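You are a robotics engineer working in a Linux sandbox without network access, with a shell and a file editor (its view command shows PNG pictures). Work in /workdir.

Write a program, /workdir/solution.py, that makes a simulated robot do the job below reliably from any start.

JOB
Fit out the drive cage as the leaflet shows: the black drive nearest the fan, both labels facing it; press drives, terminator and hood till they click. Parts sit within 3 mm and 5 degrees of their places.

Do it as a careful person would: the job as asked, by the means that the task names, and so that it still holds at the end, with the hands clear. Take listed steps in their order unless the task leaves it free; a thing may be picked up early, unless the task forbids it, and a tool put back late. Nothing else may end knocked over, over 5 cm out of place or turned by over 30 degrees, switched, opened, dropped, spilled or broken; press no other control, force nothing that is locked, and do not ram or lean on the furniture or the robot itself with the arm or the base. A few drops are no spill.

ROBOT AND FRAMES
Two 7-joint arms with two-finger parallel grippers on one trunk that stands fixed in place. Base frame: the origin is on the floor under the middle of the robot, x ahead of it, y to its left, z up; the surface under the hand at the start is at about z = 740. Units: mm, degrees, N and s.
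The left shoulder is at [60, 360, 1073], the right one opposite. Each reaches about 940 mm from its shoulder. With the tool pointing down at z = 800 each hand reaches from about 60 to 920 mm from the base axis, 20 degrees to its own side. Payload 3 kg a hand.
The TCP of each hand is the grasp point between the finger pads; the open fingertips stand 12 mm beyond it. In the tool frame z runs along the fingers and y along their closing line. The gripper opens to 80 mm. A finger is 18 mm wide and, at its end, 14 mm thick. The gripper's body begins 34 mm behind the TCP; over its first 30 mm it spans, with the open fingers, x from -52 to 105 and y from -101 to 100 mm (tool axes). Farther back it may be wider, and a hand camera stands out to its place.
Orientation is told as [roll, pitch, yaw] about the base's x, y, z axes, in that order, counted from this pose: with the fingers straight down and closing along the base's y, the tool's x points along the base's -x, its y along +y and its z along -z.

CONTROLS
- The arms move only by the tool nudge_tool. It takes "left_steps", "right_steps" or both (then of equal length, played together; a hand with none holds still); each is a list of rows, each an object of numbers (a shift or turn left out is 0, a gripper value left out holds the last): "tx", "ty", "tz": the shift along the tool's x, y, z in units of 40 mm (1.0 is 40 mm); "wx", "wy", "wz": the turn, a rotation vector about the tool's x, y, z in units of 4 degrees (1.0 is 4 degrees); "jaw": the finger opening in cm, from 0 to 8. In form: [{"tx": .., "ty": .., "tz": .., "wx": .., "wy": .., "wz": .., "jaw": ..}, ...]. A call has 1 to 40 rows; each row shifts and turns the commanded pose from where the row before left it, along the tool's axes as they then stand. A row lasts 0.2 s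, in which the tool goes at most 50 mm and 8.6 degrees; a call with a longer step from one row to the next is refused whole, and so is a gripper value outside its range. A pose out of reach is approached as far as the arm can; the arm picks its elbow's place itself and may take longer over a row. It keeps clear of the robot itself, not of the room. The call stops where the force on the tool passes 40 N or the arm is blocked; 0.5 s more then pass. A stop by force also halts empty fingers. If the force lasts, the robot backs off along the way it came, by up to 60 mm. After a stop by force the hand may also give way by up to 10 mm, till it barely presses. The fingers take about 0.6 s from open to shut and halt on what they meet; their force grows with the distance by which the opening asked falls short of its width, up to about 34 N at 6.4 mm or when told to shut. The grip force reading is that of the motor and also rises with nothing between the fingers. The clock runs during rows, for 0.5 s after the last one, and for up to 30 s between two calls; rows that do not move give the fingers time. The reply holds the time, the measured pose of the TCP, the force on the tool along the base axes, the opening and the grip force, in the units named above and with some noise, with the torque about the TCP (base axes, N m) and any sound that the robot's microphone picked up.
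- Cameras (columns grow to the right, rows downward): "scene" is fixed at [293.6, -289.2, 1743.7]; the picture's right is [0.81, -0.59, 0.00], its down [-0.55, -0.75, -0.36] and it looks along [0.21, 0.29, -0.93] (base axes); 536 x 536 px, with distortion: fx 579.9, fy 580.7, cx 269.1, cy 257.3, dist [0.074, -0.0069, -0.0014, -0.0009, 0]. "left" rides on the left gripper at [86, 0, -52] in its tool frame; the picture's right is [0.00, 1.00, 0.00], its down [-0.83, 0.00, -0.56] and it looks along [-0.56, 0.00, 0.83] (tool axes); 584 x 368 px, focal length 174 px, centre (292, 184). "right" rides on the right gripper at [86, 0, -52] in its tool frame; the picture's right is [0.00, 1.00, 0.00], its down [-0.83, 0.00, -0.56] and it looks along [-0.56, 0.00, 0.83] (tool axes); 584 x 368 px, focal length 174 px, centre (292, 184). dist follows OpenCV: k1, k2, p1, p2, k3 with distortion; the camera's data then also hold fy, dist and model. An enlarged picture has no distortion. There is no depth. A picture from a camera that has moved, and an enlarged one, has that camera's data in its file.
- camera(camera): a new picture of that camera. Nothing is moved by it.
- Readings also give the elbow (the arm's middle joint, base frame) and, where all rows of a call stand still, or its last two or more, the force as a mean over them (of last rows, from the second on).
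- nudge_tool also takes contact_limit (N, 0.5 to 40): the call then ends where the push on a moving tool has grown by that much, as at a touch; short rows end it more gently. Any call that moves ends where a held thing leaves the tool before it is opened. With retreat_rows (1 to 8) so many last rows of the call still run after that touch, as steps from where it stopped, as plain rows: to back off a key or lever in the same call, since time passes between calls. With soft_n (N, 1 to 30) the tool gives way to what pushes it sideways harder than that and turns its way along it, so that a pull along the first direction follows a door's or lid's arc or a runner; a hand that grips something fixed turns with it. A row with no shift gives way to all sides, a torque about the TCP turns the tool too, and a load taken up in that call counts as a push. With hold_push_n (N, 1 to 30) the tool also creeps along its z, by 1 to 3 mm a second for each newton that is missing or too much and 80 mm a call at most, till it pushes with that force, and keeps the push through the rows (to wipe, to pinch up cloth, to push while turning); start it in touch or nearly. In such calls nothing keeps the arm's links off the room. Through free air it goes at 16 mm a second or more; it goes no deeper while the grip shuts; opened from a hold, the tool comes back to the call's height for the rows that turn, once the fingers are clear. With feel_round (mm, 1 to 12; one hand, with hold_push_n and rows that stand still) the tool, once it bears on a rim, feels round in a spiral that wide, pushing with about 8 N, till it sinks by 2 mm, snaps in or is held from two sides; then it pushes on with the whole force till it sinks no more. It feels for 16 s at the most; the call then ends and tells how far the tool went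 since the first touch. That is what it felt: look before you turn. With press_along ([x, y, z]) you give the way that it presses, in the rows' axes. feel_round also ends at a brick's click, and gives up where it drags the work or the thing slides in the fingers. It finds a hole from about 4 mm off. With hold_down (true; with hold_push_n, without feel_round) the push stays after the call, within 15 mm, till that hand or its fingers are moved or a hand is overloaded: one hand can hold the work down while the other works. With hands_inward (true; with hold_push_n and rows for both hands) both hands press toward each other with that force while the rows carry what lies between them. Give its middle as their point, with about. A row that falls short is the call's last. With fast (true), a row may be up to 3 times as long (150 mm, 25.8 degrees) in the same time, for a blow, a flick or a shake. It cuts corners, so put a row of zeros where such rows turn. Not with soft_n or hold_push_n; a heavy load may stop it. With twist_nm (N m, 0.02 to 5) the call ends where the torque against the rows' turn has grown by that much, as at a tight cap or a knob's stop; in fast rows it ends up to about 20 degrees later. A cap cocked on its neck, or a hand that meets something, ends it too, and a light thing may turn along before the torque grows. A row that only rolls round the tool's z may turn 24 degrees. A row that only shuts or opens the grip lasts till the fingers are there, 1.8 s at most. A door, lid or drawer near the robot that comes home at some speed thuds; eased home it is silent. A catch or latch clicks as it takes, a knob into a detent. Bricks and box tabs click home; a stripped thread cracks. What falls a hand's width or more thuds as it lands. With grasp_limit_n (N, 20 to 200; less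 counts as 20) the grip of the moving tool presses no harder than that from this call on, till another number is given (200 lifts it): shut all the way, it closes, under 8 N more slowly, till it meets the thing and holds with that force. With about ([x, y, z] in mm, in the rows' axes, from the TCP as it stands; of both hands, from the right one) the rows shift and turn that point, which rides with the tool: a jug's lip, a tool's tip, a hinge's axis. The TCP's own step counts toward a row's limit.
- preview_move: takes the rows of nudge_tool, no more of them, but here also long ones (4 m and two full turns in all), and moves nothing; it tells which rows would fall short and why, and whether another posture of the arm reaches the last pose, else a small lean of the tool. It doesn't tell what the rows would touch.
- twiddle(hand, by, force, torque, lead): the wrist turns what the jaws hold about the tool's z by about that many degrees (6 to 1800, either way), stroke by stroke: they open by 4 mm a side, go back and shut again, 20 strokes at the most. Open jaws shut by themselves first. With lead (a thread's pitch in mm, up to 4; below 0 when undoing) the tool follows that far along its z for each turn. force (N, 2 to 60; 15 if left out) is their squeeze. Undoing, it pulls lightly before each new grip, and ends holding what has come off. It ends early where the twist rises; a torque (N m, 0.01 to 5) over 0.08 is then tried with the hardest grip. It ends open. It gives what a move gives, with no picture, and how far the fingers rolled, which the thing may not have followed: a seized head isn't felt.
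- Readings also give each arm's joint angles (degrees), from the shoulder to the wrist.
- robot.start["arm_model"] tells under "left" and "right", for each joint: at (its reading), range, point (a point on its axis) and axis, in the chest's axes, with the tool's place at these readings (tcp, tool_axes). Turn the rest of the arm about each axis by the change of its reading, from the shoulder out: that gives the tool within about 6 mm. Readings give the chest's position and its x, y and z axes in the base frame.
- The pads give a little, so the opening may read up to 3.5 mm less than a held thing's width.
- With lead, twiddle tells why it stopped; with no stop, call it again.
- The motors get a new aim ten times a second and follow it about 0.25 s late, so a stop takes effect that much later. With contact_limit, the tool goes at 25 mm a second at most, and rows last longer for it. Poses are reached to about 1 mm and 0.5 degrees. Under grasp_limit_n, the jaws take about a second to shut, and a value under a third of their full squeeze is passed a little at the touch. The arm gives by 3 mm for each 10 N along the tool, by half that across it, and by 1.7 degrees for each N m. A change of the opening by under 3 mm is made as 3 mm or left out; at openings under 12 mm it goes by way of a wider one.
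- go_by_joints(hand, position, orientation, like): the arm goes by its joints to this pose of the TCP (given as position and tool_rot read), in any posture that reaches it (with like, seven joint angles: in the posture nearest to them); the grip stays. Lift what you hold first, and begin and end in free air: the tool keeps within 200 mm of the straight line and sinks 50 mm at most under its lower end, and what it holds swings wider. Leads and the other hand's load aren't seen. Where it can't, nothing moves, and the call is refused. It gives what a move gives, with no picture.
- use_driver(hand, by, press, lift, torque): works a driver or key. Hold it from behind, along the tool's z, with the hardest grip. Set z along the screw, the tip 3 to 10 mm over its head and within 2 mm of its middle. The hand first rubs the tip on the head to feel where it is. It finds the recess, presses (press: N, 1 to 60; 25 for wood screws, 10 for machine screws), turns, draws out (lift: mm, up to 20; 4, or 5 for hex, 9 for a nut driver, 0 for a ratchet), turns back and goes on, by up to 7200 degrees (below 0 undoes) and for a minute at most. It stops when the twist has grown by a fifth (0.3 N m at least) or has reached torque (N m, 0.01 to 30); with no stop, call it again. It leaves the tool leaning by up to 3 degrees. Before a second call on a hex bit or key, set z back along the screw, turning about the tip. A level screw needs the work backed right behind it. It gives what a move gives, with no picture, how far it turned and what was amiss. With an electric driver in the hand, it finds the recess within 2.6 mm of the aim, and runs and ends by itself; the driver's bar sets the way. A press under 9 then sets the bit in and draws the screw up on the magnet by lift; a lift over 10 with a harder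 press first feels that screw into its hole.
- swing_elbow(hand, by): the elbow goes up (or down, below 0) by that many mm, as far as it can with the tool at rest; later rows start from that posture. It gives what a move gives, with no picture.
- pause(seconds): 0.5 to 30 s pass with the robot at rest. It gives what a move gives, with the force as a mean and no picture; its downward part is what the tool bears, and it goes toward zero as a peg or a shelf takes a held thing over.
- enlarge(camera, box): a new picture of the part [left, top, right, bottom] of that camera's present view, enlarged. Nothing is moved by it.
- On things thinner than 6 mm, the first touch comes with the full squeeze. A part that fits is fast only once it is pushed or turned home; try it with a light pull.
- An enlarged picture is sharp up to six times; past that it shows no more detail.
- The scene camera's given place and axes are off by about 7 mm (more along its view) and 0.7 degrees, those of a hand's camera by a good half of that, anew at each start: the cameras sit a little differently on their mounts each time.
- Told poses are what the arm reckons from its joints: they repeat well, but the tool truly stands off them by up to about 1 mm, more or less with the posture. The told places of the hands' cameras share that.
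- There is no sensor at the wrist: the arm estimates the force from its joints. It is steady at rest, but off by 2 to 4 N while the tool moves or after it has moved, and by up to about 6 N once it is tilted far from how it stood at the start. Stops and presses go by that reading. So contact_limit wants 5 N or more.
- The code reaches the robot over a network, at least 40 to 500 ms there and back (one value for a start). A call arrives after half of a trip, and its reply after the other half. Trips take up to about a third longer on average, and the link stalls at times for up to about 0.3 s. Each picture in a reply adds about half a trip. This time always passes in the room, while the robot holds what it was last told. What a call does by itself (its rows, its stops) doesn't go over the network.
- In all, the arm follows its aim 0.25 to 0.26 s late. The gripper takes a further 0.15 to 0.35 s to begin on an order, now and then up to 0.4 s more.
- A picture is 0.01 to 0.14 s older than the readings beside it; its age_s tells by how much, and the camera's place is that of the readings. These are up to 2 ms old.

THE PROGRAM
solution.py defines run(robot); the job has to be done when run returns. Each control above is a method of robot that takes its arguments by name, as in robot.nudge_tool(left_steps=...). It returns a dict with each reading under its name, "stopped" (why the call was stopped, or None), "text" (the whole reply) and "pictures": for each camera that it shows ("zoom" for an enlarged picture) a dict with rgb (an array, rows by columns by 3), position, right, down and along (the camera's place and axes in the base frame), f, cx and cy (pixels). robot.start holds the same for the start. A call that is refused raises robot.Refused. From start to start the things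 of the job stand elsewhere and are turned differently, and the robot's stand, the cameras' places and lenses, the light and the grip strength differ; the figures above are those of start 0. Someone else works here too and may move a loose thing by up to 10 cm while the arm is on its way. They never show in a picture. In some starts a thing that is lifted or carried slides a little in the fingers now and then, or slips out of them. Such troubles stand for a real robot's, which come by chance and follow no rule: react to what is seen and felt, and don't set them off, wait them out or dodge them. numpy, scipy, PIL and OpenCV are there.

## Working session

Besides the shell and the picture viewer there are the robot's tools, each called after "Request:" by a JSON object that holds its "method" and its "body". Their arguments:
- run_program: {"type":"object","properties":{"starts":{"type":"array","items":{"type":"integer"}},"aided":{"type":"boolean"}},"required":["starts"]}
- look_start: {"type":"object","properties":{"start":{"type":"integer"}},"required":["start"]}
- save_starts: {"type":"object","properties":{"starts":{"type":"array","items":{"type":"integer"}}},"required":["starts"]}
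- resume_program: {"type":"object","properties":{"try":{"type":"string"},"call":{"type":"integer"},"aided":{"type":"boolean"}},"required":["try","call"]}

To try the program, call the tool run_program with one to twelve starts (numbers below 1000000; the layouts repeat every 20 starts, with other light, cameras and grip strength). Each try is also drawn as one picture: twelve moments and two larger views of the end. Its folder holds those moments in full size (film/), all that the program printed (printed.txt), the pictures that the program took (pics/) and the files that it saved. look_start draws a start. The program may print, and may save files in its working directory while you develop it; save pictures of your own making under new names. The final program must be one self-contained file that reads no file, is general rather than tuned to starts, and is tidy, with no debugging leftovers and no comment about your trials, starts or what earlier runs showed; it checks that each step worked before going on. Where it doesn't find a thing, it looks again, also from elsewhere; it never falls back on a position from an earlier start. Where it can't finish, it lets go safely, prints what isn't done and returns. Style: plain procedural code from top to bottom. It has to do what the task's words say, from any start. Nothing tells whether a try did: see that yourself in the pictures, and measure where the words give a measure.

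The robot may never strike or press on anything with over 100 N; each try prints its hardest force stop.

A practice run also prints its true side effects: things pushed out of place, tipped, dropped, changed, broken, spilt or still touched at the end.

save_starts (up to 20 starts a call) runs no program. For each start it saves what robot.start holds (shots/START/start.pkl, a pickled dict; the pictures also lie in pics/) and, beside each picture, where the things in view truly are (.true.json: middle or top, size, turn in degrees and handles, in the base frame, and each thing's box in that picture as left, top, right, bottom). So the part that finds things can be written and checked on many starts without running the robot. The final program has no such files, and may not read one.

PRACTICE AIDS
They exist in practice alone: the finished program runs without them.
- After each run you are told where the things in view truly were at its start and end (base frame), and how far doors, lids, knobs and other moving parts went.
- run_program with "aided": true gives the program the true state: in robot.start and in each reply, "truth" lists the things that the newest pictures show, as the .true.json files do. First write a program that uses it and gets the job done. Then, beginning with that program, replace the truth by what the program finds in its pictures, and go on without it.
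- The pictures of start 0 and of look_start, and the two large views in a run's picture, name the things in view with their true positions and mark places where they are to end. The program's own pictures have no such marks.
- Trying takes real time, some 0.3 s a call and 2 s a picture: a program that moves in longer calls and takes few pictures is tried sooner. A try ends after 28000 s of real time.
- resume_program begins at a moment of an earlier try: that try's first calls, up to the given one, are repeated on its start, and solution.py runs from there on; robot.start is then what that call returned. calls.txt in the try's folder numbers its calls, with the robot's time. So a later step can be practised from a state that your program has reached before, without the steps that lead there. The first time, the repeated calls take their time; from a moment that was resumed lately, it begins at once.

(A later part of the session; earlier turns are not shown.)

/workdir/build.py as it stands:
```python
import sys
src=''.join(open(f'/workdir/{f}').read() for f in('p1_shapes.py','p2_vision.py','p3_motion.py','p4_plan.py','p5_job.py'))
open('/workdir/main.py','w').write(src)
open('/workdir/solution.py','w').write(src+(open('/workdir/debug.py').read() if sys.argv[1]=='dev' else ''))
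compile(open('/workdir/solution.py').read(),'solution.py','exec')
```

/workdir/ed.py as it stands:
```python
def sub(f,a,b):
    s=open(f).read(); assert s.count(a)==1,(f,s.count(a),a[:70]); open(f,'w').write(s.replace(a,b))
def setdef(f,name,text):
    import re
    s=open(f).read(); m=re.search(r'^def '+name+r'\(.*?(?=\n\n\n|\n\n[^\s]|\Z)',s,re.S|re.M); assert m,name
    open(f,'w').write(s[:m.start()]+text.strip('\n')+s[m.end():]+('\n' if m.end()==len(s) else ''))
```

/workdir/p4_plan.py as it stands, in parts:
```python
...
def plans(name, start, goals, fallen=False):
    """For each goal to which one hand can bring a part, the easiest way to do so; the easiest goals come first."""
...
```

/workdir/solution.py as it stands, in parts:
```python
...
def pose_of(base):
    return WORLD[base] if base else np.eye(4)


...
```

```bash
cd /workdir && rm -f RESUME DROPS ONLY && python3 build.py dev && cat lg.py f.sh
```

```text
"""lg.py run: compact digest of logs"""
import sys,glob,re
for d in sorted(glob.glob(f'/workdir/runs/{sys.argv[1]}*')):
    L=open(d+'/log.txt').read().splitlines();print('##',d.split('/')[-1],L[-1][:60])
    out=[];cur=''
    for l in L:
        m=re.match(r'\[\s*(\d+)\s+(\d+)\]\s+(.*)',l)
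        if not m:
            if 'Error' in l: out.append(l)
            continue
        n,t,x=m.groups()
        if '=====' in x: out.append(cur);cur=f"[{n}] {x.split('= ')[-1]}:"
        elif x.startswith('fit#'):
            k=re.match(r'fit#(\d+) (\S+) (.*) pic\d+ f=\d+ share=(\S+)',x)
            if float(k[4])<float(sys.argv[2] if len(sys.argv)>2 else .53): cur+=f" #{k[1]}:{k[2][:4]}:{k[3]}={k[4]}"
        elif x.startswith('pick ->'): cur+=' '+x[10].upper()
        elif x.startswith('sink'): cur+=' sink'+x[7:]
        elif x.startswith('bear'): cur+='p'
        elif x.startswith('press'): cur+=' z'+re.findall(r'-?\d+\.\d*',x)[2]
        elif x.startswith('seated'): cur+=' ok' if 'True' in x else ' NOTSEEN'
        elif x.startswith('next_leg -> no way'): cur+=' NOWAY'
        elif x.startswith('drag ->'): cur+=' dragged'
        elif x.startswith('GIVEUP'): cur+=' GIVEUP'
        elif x.startswith('next_leg'):
            k=re.match(r"next_leg -> \('', '(.)\w+', 'cost', (\S+), 'w', (\d+), 'skew', array\((.*?)\), 'lean', (.*?\]), 'to', (.*?),",x)
            if k[6]!="'cage'" or float(k[2])>6: cur+=f" {{c{k[2]} w{k[3]} sk{re.sub(r'[.][0-9]*| ','',k[4])} {k[5].replace(' ','')} {k[6]}}}"
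        elif x.startswith('seek ->'): cur+=' found:'+re.sub(r' +',' ',x[8:])
        elif x.startswith('DROP at'): cur+=' DROP'
        elif x.startswith(('seek','discover','put_back')) and '->' not in x: cur+=f' <{x}@{n}>'
        elif x.startswith('calibrate ->'): cur+=' cal'+x[x.rindex('array(')+6:-2].replace(' ','')
        elif x.startswith(('TROUBLE in install','TROUBLE in survey','REFUSED')): cur+=f' !{n}[{x[18:110]}]'
        elif '!!' in x: cur+=f" !!{n}[{x[x.index('!!')+2:][:110]}]"
        if "'heard'" in x: cur+=' *'+x[x.index("'heard'")+10:].split("'")[0]
    print('\n'.join(out+[cur]))
f () 
{ 
    awk -F'[][ ]+' -v a=$2 -v b=$3 '$2>=a && $2<=b' runs/$1/log.txt | grep -v "fit#.*\(ranked\|base_st\)\|ranked\|inspect" | sed 's/array//g; s/  */ /g' | cut -c1-${4:-300}
}
```

Request:
{"method": "run_program", "body": {"starts": [124,125,126,127,128,129,130,131,132,133,134,135], "aided": true}}

```text
start 124: the program ran to its end; ended at 675 s after 375 calls; force stops 0; side effects: none; picture: runs/037_start124/film.png
truly, at the start (base frame, mm): drive cage middle [573.0, -129.0, 812.0], turned -163.0 degrees; guide rail middle [592.0, 217.0, 823.0], turned 89.0 degrees; guide rail middle [591.0, 165.0, 823.0], turned 89.0 degrees; guide rail middle [590.0, 113.0, 823.0], turned -91.0 degrees; guide rail middle [589.0, 61.0, 823.0], turned -91.0 degrees; fan cassette middle [504.0, 193.0, 801.0], turned -91.0 degrees; dust filter middle [502.0, 89.0, 801.0], turned -91.0 degrees; silver disk drive middle [645.0, -357.0, 828.0], turned -95.0 degrees; black disk drive middle [585.0, -352.0, 828.0], turned -95.0 degrees; terminator middle [513.0, -449.0, 771.0], turned -95.0 degrees; cage hood middle [461.0, -342.0, 777.0], turned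 13.0 degrees; rail holder middle [553.0, 140.0, 762.0], turned -91.0 degrees; drive holder middle [559.0, -380.0, 765.0], turned -95.0 degrees
truly, at the end (base frame, mm): drive cage middle [574.0, -129.0, 812.0], turned -163.0 degrees; guide rail middle [550.0, -144.0, 833.0], turned -163.0 degrees; guide rail middle [565.0, -192.0, 833.0], turned -163.0 degrees; guide rail middle [649.0, -113.0, 833.0], turned 17.0 degrees; guide rail middle [664.0, -161.0, 833.0], turned 17.0 degrees; fan cassette middle [587.0, -88.0, 836.0], turned -163.0 degrees; dust filter middle [581.0, -70.0, 836.0], turned -163.0 degrees; silver disk drive middle [614.0, -176.0, 830.0], turned -163.0 degrees; black disk drive middle [599.0, -129.0, 830.0], turned -163.0 degrees; terminator middle [478.0, -101.0, 774.0], turned -162.0 degrees; cage hood middle [607.0, -152.0, 904.0], turned 17.0 degrees; drive holder middle [559.0, -380.0, 765.0], turned -94.0 degrees
The cage is fitted out.
real s 686 pics 82 clicks 4

start 125: the program ran to its end; ended at 648 s after 360 calls; force stops 0; side effects: none; picture: runs/037_start125/film.png
truly, at the start (base frame, mm): drive cage middle [759.0, -144.0, 812.0], turned -12.0 degrees; guide rail middle [753.0, 218.0, 823.0], turned 88.0 degrees; guide rail middle [751.0, 166.0, 823.0], turned 88.0 degrees; guide rail middle [749.0, 114.0, 823.0], turned -92.0 degrees; guide rail middle [747.0, 62.0, 823.0], turned -92.0 degrees; fan cassette middle [664.0, 196.0, 801.0], turned -92.0 degrees; dust filter middle [660.0, 92.0, 801.0], turned -92.0 degrees; silver disk drive middle [806.0, -376.0, 828.0], turned -86.0 degrees; black disk drive middle [747.0, -380.0, 828.0], turned -86.0 degrees; terminator middle [690.0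, -487.0, 771.0], turned -86.0 degrees; cage hood middle [629.0, -379.0, 777.0], turned 105.0 degrees; drive holder middle [725.0, -412.0, 765.0], turned -86.0 degrees; rail holder middle [712.0, 142.0, 762.0], turned -92.0 degrees
truly, at the end (base frame, mm): drive cage middle [760.0, -144.0, 812.0], turned -12.0 degrees; guide rail middle [697.0, -72.0, 833.0], turned 168.0 degrees; guide rail middle [687.0, -122.0, 833.0], turned 168.0 degrees; guide rail middle [798.0, -94.0, 833.0], turned -12.0 degrees; guide rail middle [787.0, -143.0, 833.0], turned -12.0 degrees; fan cassette middle [728.0, -174.0, 836.0], turned -12.0 degrees; dust filter middle [724.0, -193.0, 836.0], turned -12.0 degrees; silver disk drive middle [747.0, -83.0, 830.0], turned -12.0 degrees; black disk drive middle [737.0, -132.0, 830.0], turned -12.0 degrees; terminator middle [829.0, -216.0, 775.0], turned -12.0 degrees; cage hood middle [742.0, -108.0, 904.0], turned -12.0 degrees
The cage is fitted out.
real s 695 pics 82 clicks 4

start 126: the program ran to its end; ended at 662 s after 354 calls; force stops 0; side effects: none; picture: runs/037_start126/film.png
truly, at the start (base frame, mm): drive cage middle [605.0, -65.0, 812.0], turned -7.0 degrees; guide rail middle [594.0, 316.0, 823.0], turned 80.0 degrees; guide rail middle [585.0, 265.0, 823.0], turned 80.0 degrees; guide rail middle [575.0, 214.0, 823.0], turned -100.0 degrees; guide rail middle [566.0, 162.0, 823.0], turned -100.0 degrees; fan cassette middle [503.0, 306.0, 801.0], turned -100.0 degrees; dust filter middle [484.0, 204.0, 801.0], turned -100.0 degrees; silver disk drive middle [636.0, -258.0, 828.0], turned -90.0 degrees; black disk drive middle [576.0, -258.0, 828.0], turned -90.0 degrees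; terminator middle [511.0, -360.0, 771.0], turned -90.0 degrees; cage hood middle [486.0, -257.0, 777.0], turned -90.0 degrees; rail holder middle [543.0, 246.0, 762.0], turned -100.0 degrees; drive holder middle [551.0, -288.0, 765.0], turned -90.0 degrees
truly, at the end (base frame, mm): drive cage middle [605.0, -65.0, 812.0], turned -7.0 degrees; guide rail middle [632.0, -62.0, 833.0], turned -7.0 degrees; guide rail middle [639.0, -12.0, 833.0], turned -7.0 degrees; guide rail middle [530.0, -49.0, 833.0], turned 173.0 degrees; guide rail middle [536.0, 2.0, 833.0], turned 173.0 degrees; fan cassette middle [575.0, -97.0, 836.0], turned -7.0 degrees; dust filter middle [573.0, -116.0, 836.0], turned -7.0 degrees; silver disk drive middle [587.0, -5.0, 830.0], turned -7.0 degrees; black disk drive middle [581.0, -55.0, 830.0], turned -7.0 degrees; terminator middle [680.0, -130.0, 775.0], turned -8.0 degrees; cage hood middle [584.0, -30.0, 904.0], turned 173.0 degrees; drive holder middle [551.0, -288.0, 765.0], turned -90.0 degrees
The cage is fitted out.
real s 678 pics 82 clicks 4

start 127: the program ran to its end; ended at 683 s after 367 calls; force stops 0; side effects: none; picture: runs/037_start127/film.png
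truly, at the start (base frame, mm): drive cage middle [580.0, -42.0, 812.0], turned -99.0 degrees; guide rail middle [608.0, 318.0, 823.0], turned 90.0 degrees; guide rail middle [608.0, 266.0, 823.0], turned 90.0 degrees; guide rail middle [608.0, 214.0, 823.0], turned -90.0 degrees; guide rail middle [608.0, 162.0, 823.0], turned -90.0 degrees; fan cassette middle [481.0, 262.0, 801.0], turned 102.0 degrees; dust filter middle [520.0, 188.0, 801.0], turned -90.0 degrees; silver disk drive middle [664.0, -272.0, 828.0], turned -85.0 degrees; black disk drive middle [604.0, -277.0, 828.0], turned -85.0 degrees; terminator middle [549.0, -384.0, 771.0], turned -85.0 degrees; cage hood middle [458.0, -262.0, 775.0], turned 175.0 degrees; drive holder middle [582.0, -309.0, 765.0], turned -85.0 degrees; rail holder middle [570.0, 240.0, 762.0], turned -90.0 degrees
truly, at the end (base frame, mm): drive cage middle [580.0, -42.0, 812.0], turned -99.0 degrees; guide rail middle [598.0, 32.0, 833.0], turned 81.0 degrees; guide rail middle [632.0, -77.0, 833.0], turned -99.0 degrees; guide rail middle [648.0, 25.0, 833.0], turned 81.0 degrees; guide rail middle [582.0, -69.0, 833.0], turned -99.0 degrees; fan cassette middle [549.0, -12.0, 836.0], turned 81.0 degrees; dust filter middle [530.0, -9.0, 836.0], turned -99.0 degrees; silver disk drive middle [640.0, -26.0, 830.0], turned -99.0 degrees; black disk drive middle [591.0, -18.0, 830.0], turned -99.0 degrees; terminator middle [513.0, -116.0, 775.0], turned -99.0 degrees; cage hood middle [615.0, -22.0, 904.0], turned 81.0 degrees; drive holder middle [582.0, -309.0, 765.0], turned -85.0 degrees
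The cage is fitted out.
real s 696 pics 85 clicks 4

start 128: the program ran to its end; ended at 679 s after 356 calls; force stops 0; side effects: none; picture: runs/037_start128/film.png
truly, at the start (base frame, mm): drive cage middle [652.0, -71.0, 812.0], turned -78.0 degrees; guide rail middle [651.0, 269.0, 823.0], turned 81.0 degrees; guide rail middle [643.0, 217.0, 823.0], turned 81.0 degrees; guide rail middle [635.0, 166.0, 823.0], turned -99.0 degrees; guide rail middle [627.0, 114.0, 823.0], turned -99.0 degrees; fan cassette middle [560.0, 257.0, 801.0], turned -99.0 degrees; dust filter middle [544.0, 154.0, 801.0], turned -99.0 degrees; silver disk drive middle [685.0, -308.0, 828.0], turned -90.0 degrees; black disk drive middle [625.0, -308.0, 828.0], turned -90.0 degrees; terminator middle [562.0, -411.0, 771.0], turned -90.0 degrees; cage hood middle [515.0, -303.0, 777.0], turned 111.0 degrees; drive holder middle [602.0, -338.0, 765.0], turned -90.0 degrees; rail holder middle [601.0, 198.0, 762.0], turned -99.0 degrees
truly, at the end (base frame, mm): drive cage middle [652.0, -71.0, 812.0], turned -78.0 degrees; guide rail middle [643.0, 5.0, 833.0], turned 102.0 degrees; guide rail middle [692.0, 15.0, 833.0], turned 102.0 degrees; guide rail middle [664.0, -96.0, 833.0], turned -78.0 degrees; guide rail middle [714.0, -86.0, 833.0], turned -78.0 degrees; fan cassette middle [612.0, -55.0, 836.0], turned -78.0 degrees; dust filter middle [593.0, -59.0, 836.0], turned -78.0 degrees; silver disk drive middle [703.0, -35.0, 830.0], turned -78.0 degrees; black disk drive middle [654.0, -46.0, 830.0], turned -78.0 degrees; terminator middle [615.0, -164.0, 775.0], turned -78.0 degrees; cage hood middle [678.0, -40.0, 904.0], turned 102.0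 degrees; drive holder middle [602.0, -338.0, 765.0], turned -89.0 degrees
The cage is fitted out.
real s 703 pics 80 clicks 4

start 129: the program ran to its end; ended at 945 s after 484 calls; force stops 0; side effects: none; picture: runs/037_start129/film.png
truly, at the start (base frame, mm): drive cage middle [619.0, 10.0, 812.0], turned 158.0 degrees; guide rail middle [586.0, 368.0, 823.0], turned 95.0 degrees; guide rail middle [591.0, 316.0, 823.0], turned 95.0 degrees; guide rail middle [596.0, 264.0, 823.0], turned -85.0 degrees; guide rail middle [601.0, 213.0, 823.0], turned -85.0 degrees; fan cassette middle [501.0, 334.0, 801.0], turned -85.0 degrees; dust filter middle [511.0, 230.0, 801.0], turned -85.0 degrees; silver disk drive middle [650.0, -221.0, 828.0], turned -86.0 degrees; black disk drive middle [590.0, -225.0, 828.0], turned -86.0 degrees; terminator middle [534.0, -332.0, 771.0], turned -86.0 degrees; cage hood middle [500.0, -245.0, 777.0], turned 95.0 degrees; drive holder middle [568.0, -257.0, 765.0], turned -86.0 degrees; rail holder middle [556.0, 287.0, 762.0], turned -85.0 degrees; drive cage leaflet middle [915.0, 122.0, 873.0], turned -91.0 degrees
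truly, at the end (base frame, mm): drive cage middle [619.0, 10.0, 812.0], turned 158.0 degrees; guide rail middle [573.0, -32.0, 833.0], turned 158.0 degrees; fan cassette middle [655.0, 35.0, 836.0], turned 158.0 degrees; dust filter middle [662.0, 52.0, 836.0], turned 158.0 degrees; terminator middle [561.0, 92.0, 775.0], turned 158.0 degrees; cage hood middle [630.0, -29.0, 904.0], turned -22.0 degrees; drive holder middle [568.0, -257.0, 765.0], turned -86.0 degrees
The cage is fitted out.
real s 923 pics 109 clicks 4

start 130: the program ran to its end; ended at 651 s after 366 calls; force stops 0; side effects: none; picture: runs/037_start130/film.png
truly, at the start (base frame, mm): drive cage middle [621.0, 80.0, 812.0], turned -101.0 degrees; guide rail middle [630.0, 420.0, 823.0], turned 97.0 degrees; guide rail middle [636.0, 369.0, 823.0], turned 97.0 degrees; guide rail middle [642.0, 317.0, 823.0], turned -83.0 degrees; guide rail middle [648.0, 265.0, 823.0], turned -83.0 degrees; fan cassette middle [545.0, 384.0, 801.0], turned -83.0 degrees; dust filter middle [557.0, 281.0, 801.0], turned -83.0 degrees; silver disk drive middle [718.0, -146.0, 828.0], turned -85.0 degrees; black disk drive middle [658.0, -151.0, 828.0], turned -85.0 degrees; terminator middle [603.0, -258.0, 771.0], turned -85.0 degrees; cage hood middle [528.0, -116.0, 775.0], turned -175.0 degrees; rail holder middle [601.0, 339.0, 762.0], turned -83.0 degrees; drive holder middle [636.0, -183.0, 765.0], turned -85.0 degrees
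truly, at the end (base frame, mm): drive cage middle [621.0, 80.0, 812.0], turned -101.0 degrees; guide rail middle [642.0, 154.0, 833.0], turned 79.0 degrees; guide rail middle [692.0, 145.0, 833.0], turned 79.0 degrees; guide rail middle [623.0, 53.0, 833.0], turned -101.0 degrees; guide rail middle [672.0, 44.0, 833.0], turned -101.0 degrees; fan cassette middle [590.0, 112.0, 836.0], turned -101.0 degrees; dust filter middle [571.0, 115.0, 836.0], turned -101.0 degrees; silver disk drive middle [682.0, 94.0, 830.0], turned -101.0 degrees; black disk drive middle [632.0, 103.0, 830.0], turned -101.0 degrees; terminator middle [551.0, 9.0, 774.0], turned -100.0 degrees; cage hood middle [657.0, 99.0, 904.0], turned 79.0 degrees; drive holder middle [636.0, -183.0, 765.0], turned -85.0 degrees
The cage is fitted out.
real s 671 pics 82 clicks 4

start 131: the program ran to its end; ended at 651 s after 348 calls; force stops 0; side effects: none; picture: runs/037_start131/film.png
truly, at the start (base frame, mm): drive cage middle [682.0, -85.0, 812.0], turned 8.0 degrees; guide rail middle [653.0, 220.0, 823.0], turned 86.0 degrees; guide rail middle [649.0, 168.0, 823.0], turned 86.0 degrees; guide rail middle [646.0, 116.0, 823.0], turned -94.0 degrees; guide rail middle [642.0, 64.0, 823.0], turned -94.0 degrees; fan cassette middle [563.0, 200.0, 801.0], turned -94.0 degrees; dust filter middle [556.0, 96.0, 801.0], turned -94.0 degrees; silver disk drive middle [685.0, -320.0, 828.0], turned -93.0 degrees; black disk drive middle [625.0, -317.0, 828.0], turned -93.0 degrees; terminator middle [556.0, -416.0, 771.0], turned -93.0 degrees; cage hood middle [535.0, -313.0, 777.0], turned -93.0 degrees; rail holder middle [609.0, 145.0, 762.0], turned -94.0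 degrees; drive holder middle [599.0, -346.0, 765.0], turned -93.0 degrees
truly, at the end (base frame, mm): drive cage middle [682.0, -85.0, 812.0], turned 8.0 degrees; guide rail middle [700.0, -25.0, 833.0], turned 7.0 degrees; guide rail middle [605.0, -88.0, 833.0], turned -172.0 degrees; guide rail middle [598.0, -39.0, 833.0], turned -172.0 degrees; guide rail middle [707.0, -75.0, 833.0], turned 7.0 degrees; fan cassette middle [661.0, -124.0, 836.0], turned 8.0 degrees; dust filter middle [664.0, -143.0, 836.0], turned 8.0 degrees; silver disk drive middle [649.0, -32.0, 830.0], turned 8.0 degrees; black disk drive middle [656.0, -81.0, 830.0], turned 8.0 degrees; terminator middle [771.0, -129.0, 775.0], turned 8.0 degrees; cage hood middle [653.0, -57.0, 904.0], turned 8.0 degrees; drive holder middle [600.0, -346.0, 765.0], turned -93.0 degrees
The cage is fitted out.
real s 694 pics 82 clicks 4

start 132: the program ran to its end; ended at 707 s after 393 calls; force stops 0; side effects: none; picture: runs/037_start132/film.png
truly, at the start (base frame, mm): drive cage middle [712.0, -91.0, 812.0], turned 119.0 degrees; guide rail middle [718.0, 266.0, 823.0], turned 88.0 degrees; guide rail middle [716.0, 214.0, 823.0], turned 88.0 degrees; guide rail middle [714.0, 162.0, 823.0], turned -92.0 degrees; guide rail middle [712.0, 110.0, 823.0], turned -92.0 degrees; fan cassette middle [629.0, 243.0, 801.0], turned -92.0 degrees; dust filter middle [625.0, 139.0, 801.0], turned -92.0 degrees; silver disk drive middle [743.0, -316.0, 828.0], turned -87.0 degrees; black disk drive middle [683.0, -319.0, 828.0], turned -87.0 degrees; terminator middle [623.0, -423.0, 771.0], turned -87.0 degrees; cage hood middle [559.0, -319.0, 777.0], turned 161.0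 degrees; rail holder middle [677.0, 189.0, 762.0], turned -92.0 degrees; drive holder middle [660.0, -350.0, 765.0], turned -87.0 degrees
truly, at the end (base frame, mm): drive cage middle [712.0, -91.0, 812.0], turned 119.0 degrees; guide rail middle [693.0, -71.0, 833.0], turned 119.0 degrees; guide rail middle [649.0, -96.0, 833.0], turned 119.0 degrees; guide rail middle [743.0, -161.0, 833.0], turned -61.0 degrees; guide rail middle [700.0, -185.0, 833.0], turned -61.0 degrees; fan cassette middle [755.0, -95.0, 836.0], turned 119.0 degrees; dust filter middle [772.0, -86.0, 836.0], turned 119.0 degrees; silver disk drive middle [674.0, -140.0, 830.0], turned 119.0 degrees; black disk drive middle [718.0, -116.0, 830.0], turned 119.0 degrees; terminator middle [719.0, 9.0, 775.0], turned 119.0 degrees; cage hood middle [696.0, -128.0, 904.0], turned -61.0 degrees
The cage is fitted out.
real s 749 pics 89 clicks 4

start 133: the program ran to its end; ended at 731 s after 391 calls; force stops 0; side effects: none; picture: runs/037_start133/film.png
truly, at the start (base frame, mm): drive cage middle [585.0, 55.0, 812.0], turned 94.0 degrees; guide rail middle [587.0, 417.0, 823.0], turned 78.0 degrees; guide rail middle [577.0, 366.0, 823.0], turned 78.0 degrees; guide rail middle [566.0, 315.0, 823.0], turned -102.0 degrees; guide rail middle [555.0, 264.0, 823.0], turned -102.0 degrees; fan cassette middle [496.0, 409.0, 801.0], turned -102.0 degrees; dust filter middle [475.0, 307.0, 801.0], turned -102.0 degrees; silver disk drive middle [653.0, -173.0, 828.0], turned -85.0 degrees; black disk drive middle [593.0, -179.0, 828.0], turned -85.0 degrees; terminator middle [539.0, -287.0, 771.0], turned -85.0 degrees; cage hood middle [446.0, -193.0, 777.0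], turned -118.0 degrees; drive holder middle [572.0, -211.0, 765.0], turned -85.0 degrees; rail holder middle [534.0, 348.0, 762.0], turned -102.0 degrees
truly, at the end (base frame, mm): drive cage middle [585.0, 55.0, 812.0], turned 94.0 degrees; guide rail middle [583.0, -22.0, 833.0], turned -86.0 degrees; guide rail middle [534.0, -25.0, 833.0], turned -86.0 degrees; guide rail middle [576.0, 81.0, 833.0], turned 94.0 degrees; guide rail middle [527.0, 77.0, 833.0], turned 94.0 degrees; fan cassette middle [622.0, 32.0, 836.0], turned 94.0 degrees; dust filter middle [641.0, 34.0, 836.0], turned 94.0 degrees; silver disk drive middle [530.0, 26.0, 830.0], turned 94.0 degrees; black disk drive middle [580.0, 29.0, 830.0], turned 94.0 degrees; terminator middle [634.0, 142.0, 775.0], turned 94.0 degrees; cage hood middle [555.0, 28.0, 904.0], turned -86.0 degrees; drive holder middle [572.0, -211.0, 765.0], turned -85.0 degrees
The cage is fitted out.
real s 762 pics 85 clicks 4

start 134: the program ran to its end; ended at 728 s after 364 calls; force stops 0; side effects: none; picture: runs/037_start134/film.png
truly, at the start (base frame, mm): drive cage middle [579.0, -59.0, 812.0], turned 164.0 degrees; guide rail middle [587.0, 270.0, 823.0], turned 88.0 degrees; guide rail middle [586.0, 218.0, 823.0], turned 88.0 degrees; guide rail middle [584.0, 166.0, 823.0], turned -92.0 degrees; guide rail middle [583.0, 114.0, 823.0], turned -92.0 degrees; fan cassette middle [499.0, 246.0, 801.0], turned -92.0 degrees; dust filter middle [496.0, 142.0, 801.0], turned -92.0 degrees; silver disk drive middle [650.0, -324.0, 828.0], turned -88.0 degrees; black disk drive middle [591.0, -326.0, 828.0], turned -88.0 degrees; terminator middle [530.0, -430.0, 771.0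], turned -88.0 degrees; cage hood middle [445.0, -301.0, 774.0], turned 53.0 degrees; rail holder middle [547.0, 193.0, 762.0], turned -92.0 degrees; drive holder middle [568.0, -357.0, 765.0], turned -88.0 degrees; drive cage leaflet middle [917.0, -133.0, 873.0], turned -75.0 degrees
truly, at the end (base frame, mm): drive cage middle [579.0, -59.0, 812.0], turned 164.0 degrees; guide rail middle [551.0, -59.0, 833.0], turned 164.0 degrees; guide rail middle [538.0, -106.0, 833.0], turned 164.0 degrees; guide rail middle [637.0, -135.0, 833.0], turned -16.0 degrees; guide rail middle [650.0, -87.0, 833.0], turned -16.0 degrees; fan cassette middle [612.0, -32.0, 836.0], turned 164.0 degrees; dust filter middle [617.0, -13.0, 836.0], turned 164.0 degrees; silver disk drive middle [587.0, -121.0, 830.0], turned 164.0 degrees; black disk drive middle [601.0, -73.0, 830.0], turned 164.0 degrees; terminator middle [514.0, 17.0, 775.0], turned 163.0 degrees; cage hood middle [594.0, -97.0, 904.0], turned -16.0 degrees; drive holder middle [568.0, -357.0, 765.0], turned -88.0 degrees
The cage is fitted out.
real s 720 pics 81 clicks 4

start 135: the program ran to its end; ended at 727 s after 369 calls; force stops 0; side effects: none; picture: runs/037_start135/film.png
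truly, at the start (base frame, mm): drive cage middle [590.0, 28.0, 812.0], turned -19.0 degrees; guide rail middle [617.0, 359.0, 823.0], turned 70.0 degrees; guide rail middle [599.0, 311.0, 823.0], turned 70.0 degrees; guide rail middle [581.0, 262.0, 823.0], turned -110.0 degrees; guide rail middle [563.0, 213.0, 823.0], turned -110.0 degrees; fan cassette middle [563.0, 369.0, 801.0], turned 78.0 degrees; dust filter middle [490.0, 268.0, 801.0], turned -110.0 degrees; silver disk drive middle [660.0, -206.0, 828.0], turned -83.0 degrees; black disk drive middle [600.0, -213.0, 828.0], turned -83.0 degrees; terminator middle [548.0, -321.0, 771.0], turned -83.0 degrees; cage hood middle [511.0, -223.0, 777.0], turned -83.0 degrees; rail holder middle [555.0, 299.0, 762.0], turned -110.0 degrees; drive holder middle [580.0, -245.0, 765.0], turned -83.0 degrees
truly, at the end (base frame, mm): drive cage middle [590.0, 28.0, 812.0], turned -19.0 degrees; guide rail middle [617.0, 26.0, 833.0], turned -19.0 degrees; guide rail middle [634.0, 74.0, 833.0], turned -19.0 degrees; guide rail middle [520.0, 60.0, 833.0], turned 161.0 degrees; guide rail middle [536.0, 107.0, 833.0], turned 161.0 degrees; fan cassette middle [555.0, 3.0, 836.0], turned -19.0 degrees; dust filter middle [548.0, -15.0, 836.0], turned -19.0 degrees; silver disk drive middle [585.0, 90.0, 830.0], turned -19.0 degrees; black disk drive middle [568.0, 43.0, 830.0], turned -19.0 degrees; terminator middle [650.0, -51.0, 775.0], turned -20.0 degrees; cage hood middle [577.0, 67.0, 904.0], turned -19.0 degrees; drive holder middle [579.0, -245.0, 765.0], turned -83.0 degrees
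The cage is fitted out.
real s 730 pics 86 clicks 4
```

```bash
cd /workdir && sed -i "s/        elif x.startswith('calibrate ->'): .*/        elif x.startswith('calibrate ->'): cur+=' cal'/" lg.py && python3 lg.py 037 | grep -v "^\[[0-9]*\] [a-z 0-9]*: [LR] sink *-\?[0-3]\.[0-9]\( *p* \*snap.*\)\? ok$" | cut -c1-400 | grep -v "^$" | head -80
```

```text
## 037_start124 [375   674] PRINT real s 686 pics 82 clicks 4
 <discover cage@2> cal <discover drive holder@21> #10:take:terminator=0.46 #11:take:hood=0.19 <seek hood@26> found:err [ 0.54 -0.74 0.43] tilt 0/0 at [ 462. -343. 777.] zrow [-0. 0. 1.] <discover cage@35> cal <discover rail holder@59>
[114] rail 3: R #64:base:cage=0.47 sink -0.2 ok
[144] rail 4: R #78:base:cage=0.51 sink -0.3 #79:base:cage=0.52 ok
[202] black drive: R sink 1.4ppppp *snappppp z-0.08 #108:seat:black drive=0.41 #109:seat:black drive=0.34 #111:seat:black drive=0.44 #112:seat:black drive=0.49 #114:seat:black drive=0.38 #115:seat:black drive=0.36 NOTSEEN
[295] terminator: R sink 4.4pppp *snappppp z-0.88 ok
## 037_start125 [360   648] PRINT real s 695 pics 82 clicks 4
 <discover cage@2> cal <discover drive holder@20> #11:take:hood=0.23 <seek hood@26> found:err [ 0.63 -0.13 -0.27] tilt 0/0 at [ 630. -379. 777.] zrow [-0. 0. 1.] <discover cage@34> cal <discover rail holder@53>
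[105] rail 3: R sink 6.0 sink -0.2 ok
[227] fan: R sink 4.3 sink 1.4 ok
[287] terminator: R sink 5.2ppp *snappppp z-0.49 ok
## 037_start126 [354   662] PRINT real s 678 pics 82 clicks 4
 <discover cage@2> cal <discover drive holder@20> <discover cage@25> cal <discover rail holder@43>
[264] terminator: R sink 4.6ppp *snappppp z-0.59 ok
[301] hood: #161:chec:hood=0.27 #162:chec:hood=0.31 !308[ the hood is not where it was]
[308] hood: <seek hood@308> found:err [-0.35 0.03 -0.11] tilt 0/0 at [ 484. -287. 777.] zrow [-0. 0. 1.] R sink 1.5pppp *snappppp z0.23 ok
## 037_start127 [367   683] PRINT real s 696 pics 85 clicks 4
 <discover cage@2> cal <discover drive holder@20> #10:take:terminator=0.48 #11:take:hood=0.15 <seek hood@25> found:err [-0.11 0.27 -0.22] tilt 6/6 at [ 458. -262. 775.] zrow [ 0.1 -0.04 0.99] <discover cage@34> cal <discover rail holder@51> #24:take:fan=0.16 <seek fan@56> found:err [-0.2 -0.73 0.43] tilt 0/0 at [481. 261. 801.] zrow [ 0. -0. 1.]
[293] terminator: R sink 4.1ppppp *snappppp z-0.91 ok
## 037_start128 [356   679] PRINT real s 703 pics 80 clicks 4
 <discover cage@2> cal <discover drive holder@19> #11:take:hood=0.13 <seek hood@24> found:err [0.98 0.29 0.2 ] tilt 0/0 at [ 516. -303. 777.] zrow [ 0. -0. 1.] <discover cage@32> cal <discover rail holder@51>
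[104] rail 3: L sink -0.2 #66:seat:rail=0.50 #67:seat:rail=0.52 ok
[278] terminator: R sink 7.3ppppp *snappppp z-1.09 ok
## 037_start129 [484   945] PRINT real s 923 pics 109 clicks 4
 <discover cage@2> cal <discover drive holder@19> <discover cage@24> cal <discover rail holder@41>
[113] rail 4: L !!124[stopped in row 12 (left hand): the held thing left the tool; the commanded pose is now the measured one {'hear] *thud !124[ the rail 4 slipped out of the fingers]
[124] rail 4: <seek rail 4@124> found:err [-0.16 -0.25 -0.22] tilt 90/90 at [520. 81. 749.] zrow [ 0.96 -0.26 -0. ] {c11.8 w33 sk[8,-0,-0] [20,14] None} !161[ the fingers missed the rail 4]
[161] rail 4: <seek rail 4@161> found:err [-0.41 -0.11 0.58] tilt 90/90 at [508. 73. 748.] zrow [ 0.98 -0.18 0. ] {c17.3 w33 sk[-10,0,12] [49,42] 'rail holder'} L sink 30.5 sink 30.1 sink 0.4 L sink 1.7 ok
[371] terminator: R sink 4.3pppppp *snappppp z-0.92 ok
[413] hood: #191:chec:hood=0.34 !417[ the hood is not where it was]
[417] hood: <seek hood@417> found:err [-0.37 -0.14 0.02] tilt 0/0 at [ 500. -245. 777.] zrow [ 0. -0. 1.] R !!439[stopped in row 5 (right hand): the held thing left the tool; the commanded pose is now the measured one ] !439[ the hood slipped out of the fingers]
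[439] hood: <seek hood@439> found:err [0.02 0.26 0.08] tilt 0/0 at [ 503. -238. 777.] zrow [ 0. -0.01 1. ] R sink 1.0pppp *snappppp z-0.43 ok
## 037_start130 [366   651] PRINT real s 671 pics 82 clicks 4
 <discover cage@2> cal <discover drive holder@20> #11:take:hood=0.28 <seek hood@25> found:err [ 0.35 -0.63 -0.15] tilt 6/6 at [ 528. -117. 775.] zrow [-0.07 0.07 0.99] <discover cage@34> cal <discover rail holder@51>
[131] rail 4: L sink 5.1 sink 1.1 ok
[165] silver drive: R #93:meas:silver drive=0.39 sink 1.2pppp *snappppp z-0.37 ok
[197] black drive: R sink 4.7ppppp *snappppp z-0.09 ok
[288] terminator: R sink 4.9pppp *snappppp z-0.67 ok
## 037_start131 [348   651] PRINT real s 694 pics 82 clicks 4
 <discover cage@2> cal <discover drive holder@20> <discover cage@25> cal <discover rail holder@45>
[263] terminator: R sink 5.0ppp *snappppp z-0.26 ok
[300] hood: #161:chec:hood=0.26 #162:chec:hood=0.35 !307[ the hood is not where it was]
[307] hood: <seek hood@307> found:err [0.74 1.16 0.08] tilt 0/0 at [ 533. -342. 777.] zrow [ 0. -0. 1.] R sink 1.1pppp *snappppp z-0.66 ok
## 037_start132 [393   707] PRINT real s 749 pics 89 clicks 4
 <discover cage@2> cal <discover drive holder@22> #11:take:hood=0.21 <seek hood@28> found:err [ 0.79 -0.76 -0.4 ] tilt 0/0 at [ 560. -320. 777.] zrow [ 0. -0. 1.] <discover cage@36> cal <discover rail holder@55>
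[225] fan: {c0.0 w29 sk[0,0,0] [0,0] 'rail holder'} L sink 0.9 R sink 0.1 ok
[280] filter: R sink 0.4 #155:base:cage=0.00 <discover cage@307> ok
[314] terminator: R sink 4.9ppppppp *snappppp z-0.81 ok
## 037_start133 [391   731] PRINT real s 762 pics 85 clicks 4
 <discover cage@2> cal <discover drive holder@20> #11:take:hood=0.23 <seek hood@25> found:err [-0.49 1.22 -0.61] tilt 8/7 at [ 446. -192. 776.] zrow [-0.07 0.11 0.99] <discover cage@34> cal <discover rail holder@54>
[284] terminator: {c1.0 w16 sk[0,0,-0] [5,5] 'rail holder'} R sink -0.1 L sink 4.3ppppp *snappppp z-0.75 ok
## 037_start134 [364   728] PRINT real s 720 pics 81 clicks 4
 <discover cage@2> cal <discover drive holder@19> #11:take:hood=0.25 <seek hood@24> found:err [-0.37 0.85 -0.15] tilt 7/6 at [ 445. -300. 774.] zrow [ 0.02 -0.11 0.99] <discover cage@33> cal <discover rail holder@57>
[142] rail 4: R #78:base:cage=0.52 sink 0.0 ok
[287] terminator: R sink 6.7ppppp *snappppp z-0.78 ok
## 037_start135 [369   727] PRINT real s 730 pics 86 clicks 4
 <discover cage@2> cal <discover drive holder@19> <discover cage@24> cal <discover rail holder@41> #24:take:fan=0.24 <seek fan@46> found:err [ 0.35 -0.12 0.73] tilt 0/0 at [563. 369. 802.] zrow [ 0. -0. 1.]
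[141] silver drive: R #85:meas:silver drive=0.41 sink 4.4ppppp *snappppp z-0.12 ok
[270] terminator: R sink 7.5pppp *snappppp z-0.83 ok
[307] hood: R !!324[stopped in row 7 (right hand): the held thing left the tool; the commanded pose is now the measured one {'hear] *thud !324[ the hood slipped out of the fingers]
[324] hood: <seek hood@324> found:err [-0.79 0.95 -0.03] tilt 0/0 at [ 508. -222. 777.] zrow [ 0. -0.01 1. ] R sink 1.1pppp *snappppp z-0.16 ok
```

```bash
cd /workdir && python3 - <<'E'
from ed import *
setdef('p4_plan.py','route','''
def route(name, start, goal, stages):
    """The cost of an easy way to a goal, with at most one stop of each stage, the last stage first; its first leg."""
    for way in plans(name, start, [pose_of(goal[0]) @ goal[1]]):
        return way["cost"], way, goal
    for stage, fallen in [(0, False)] * bool(stages) + [(stage, True) for stage in range(len(stages))]:
        stops, options = stages[stage], []
        places = [pose_of(base) @ seat for base, seat in stops]
        for way in itertools.islice(plans(name, start, places, fallen), 15 if stops else 0):
            cost = way["cost"] + route(name, places[way["goal"]], goal, stages[:stage])[0]
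            if cost < np.inf:
                options.append((cost, way, stops[way["goal"]]))
            if len(options) == 5:
                break
        if options:
            return min(options, key=lambda option: option[0])
    return np.inf, None, None
''')
E
python3 build.py final; OMP_NUM_THREADS=1 python3 tp4.py "(0,3,12)"; mkdir -p bak_c10b; cp p?_*.py solution.py bak_c10b/; wc solution.py; grep -n "open(\|pickle\|truth" solution.py
```

```text
 0 l 0.0 l 0.0 l 0.0 r 0.0 r 1.1 r 1.2 r 0.4 r 0.0 via('r', [52.0, -50.0]) 0.3 r 0.0  2 s
 3 l 0.3 l 0.0 l 0.0 l 0.8 r 1.7 r 2.8 l 1.7 l 2.8 via('r', [66.0, -50.0]) 5.2 r 0.0  1 s
12 l 0.7 l 1.8 r 5.0 r 2.7 r 0.1 r 0.1 via('r', [55.0, -75.0]) 0.3 r 1.9 r 0.9 r 0.0  1 s
 1606 10589 80783 solution.py
```

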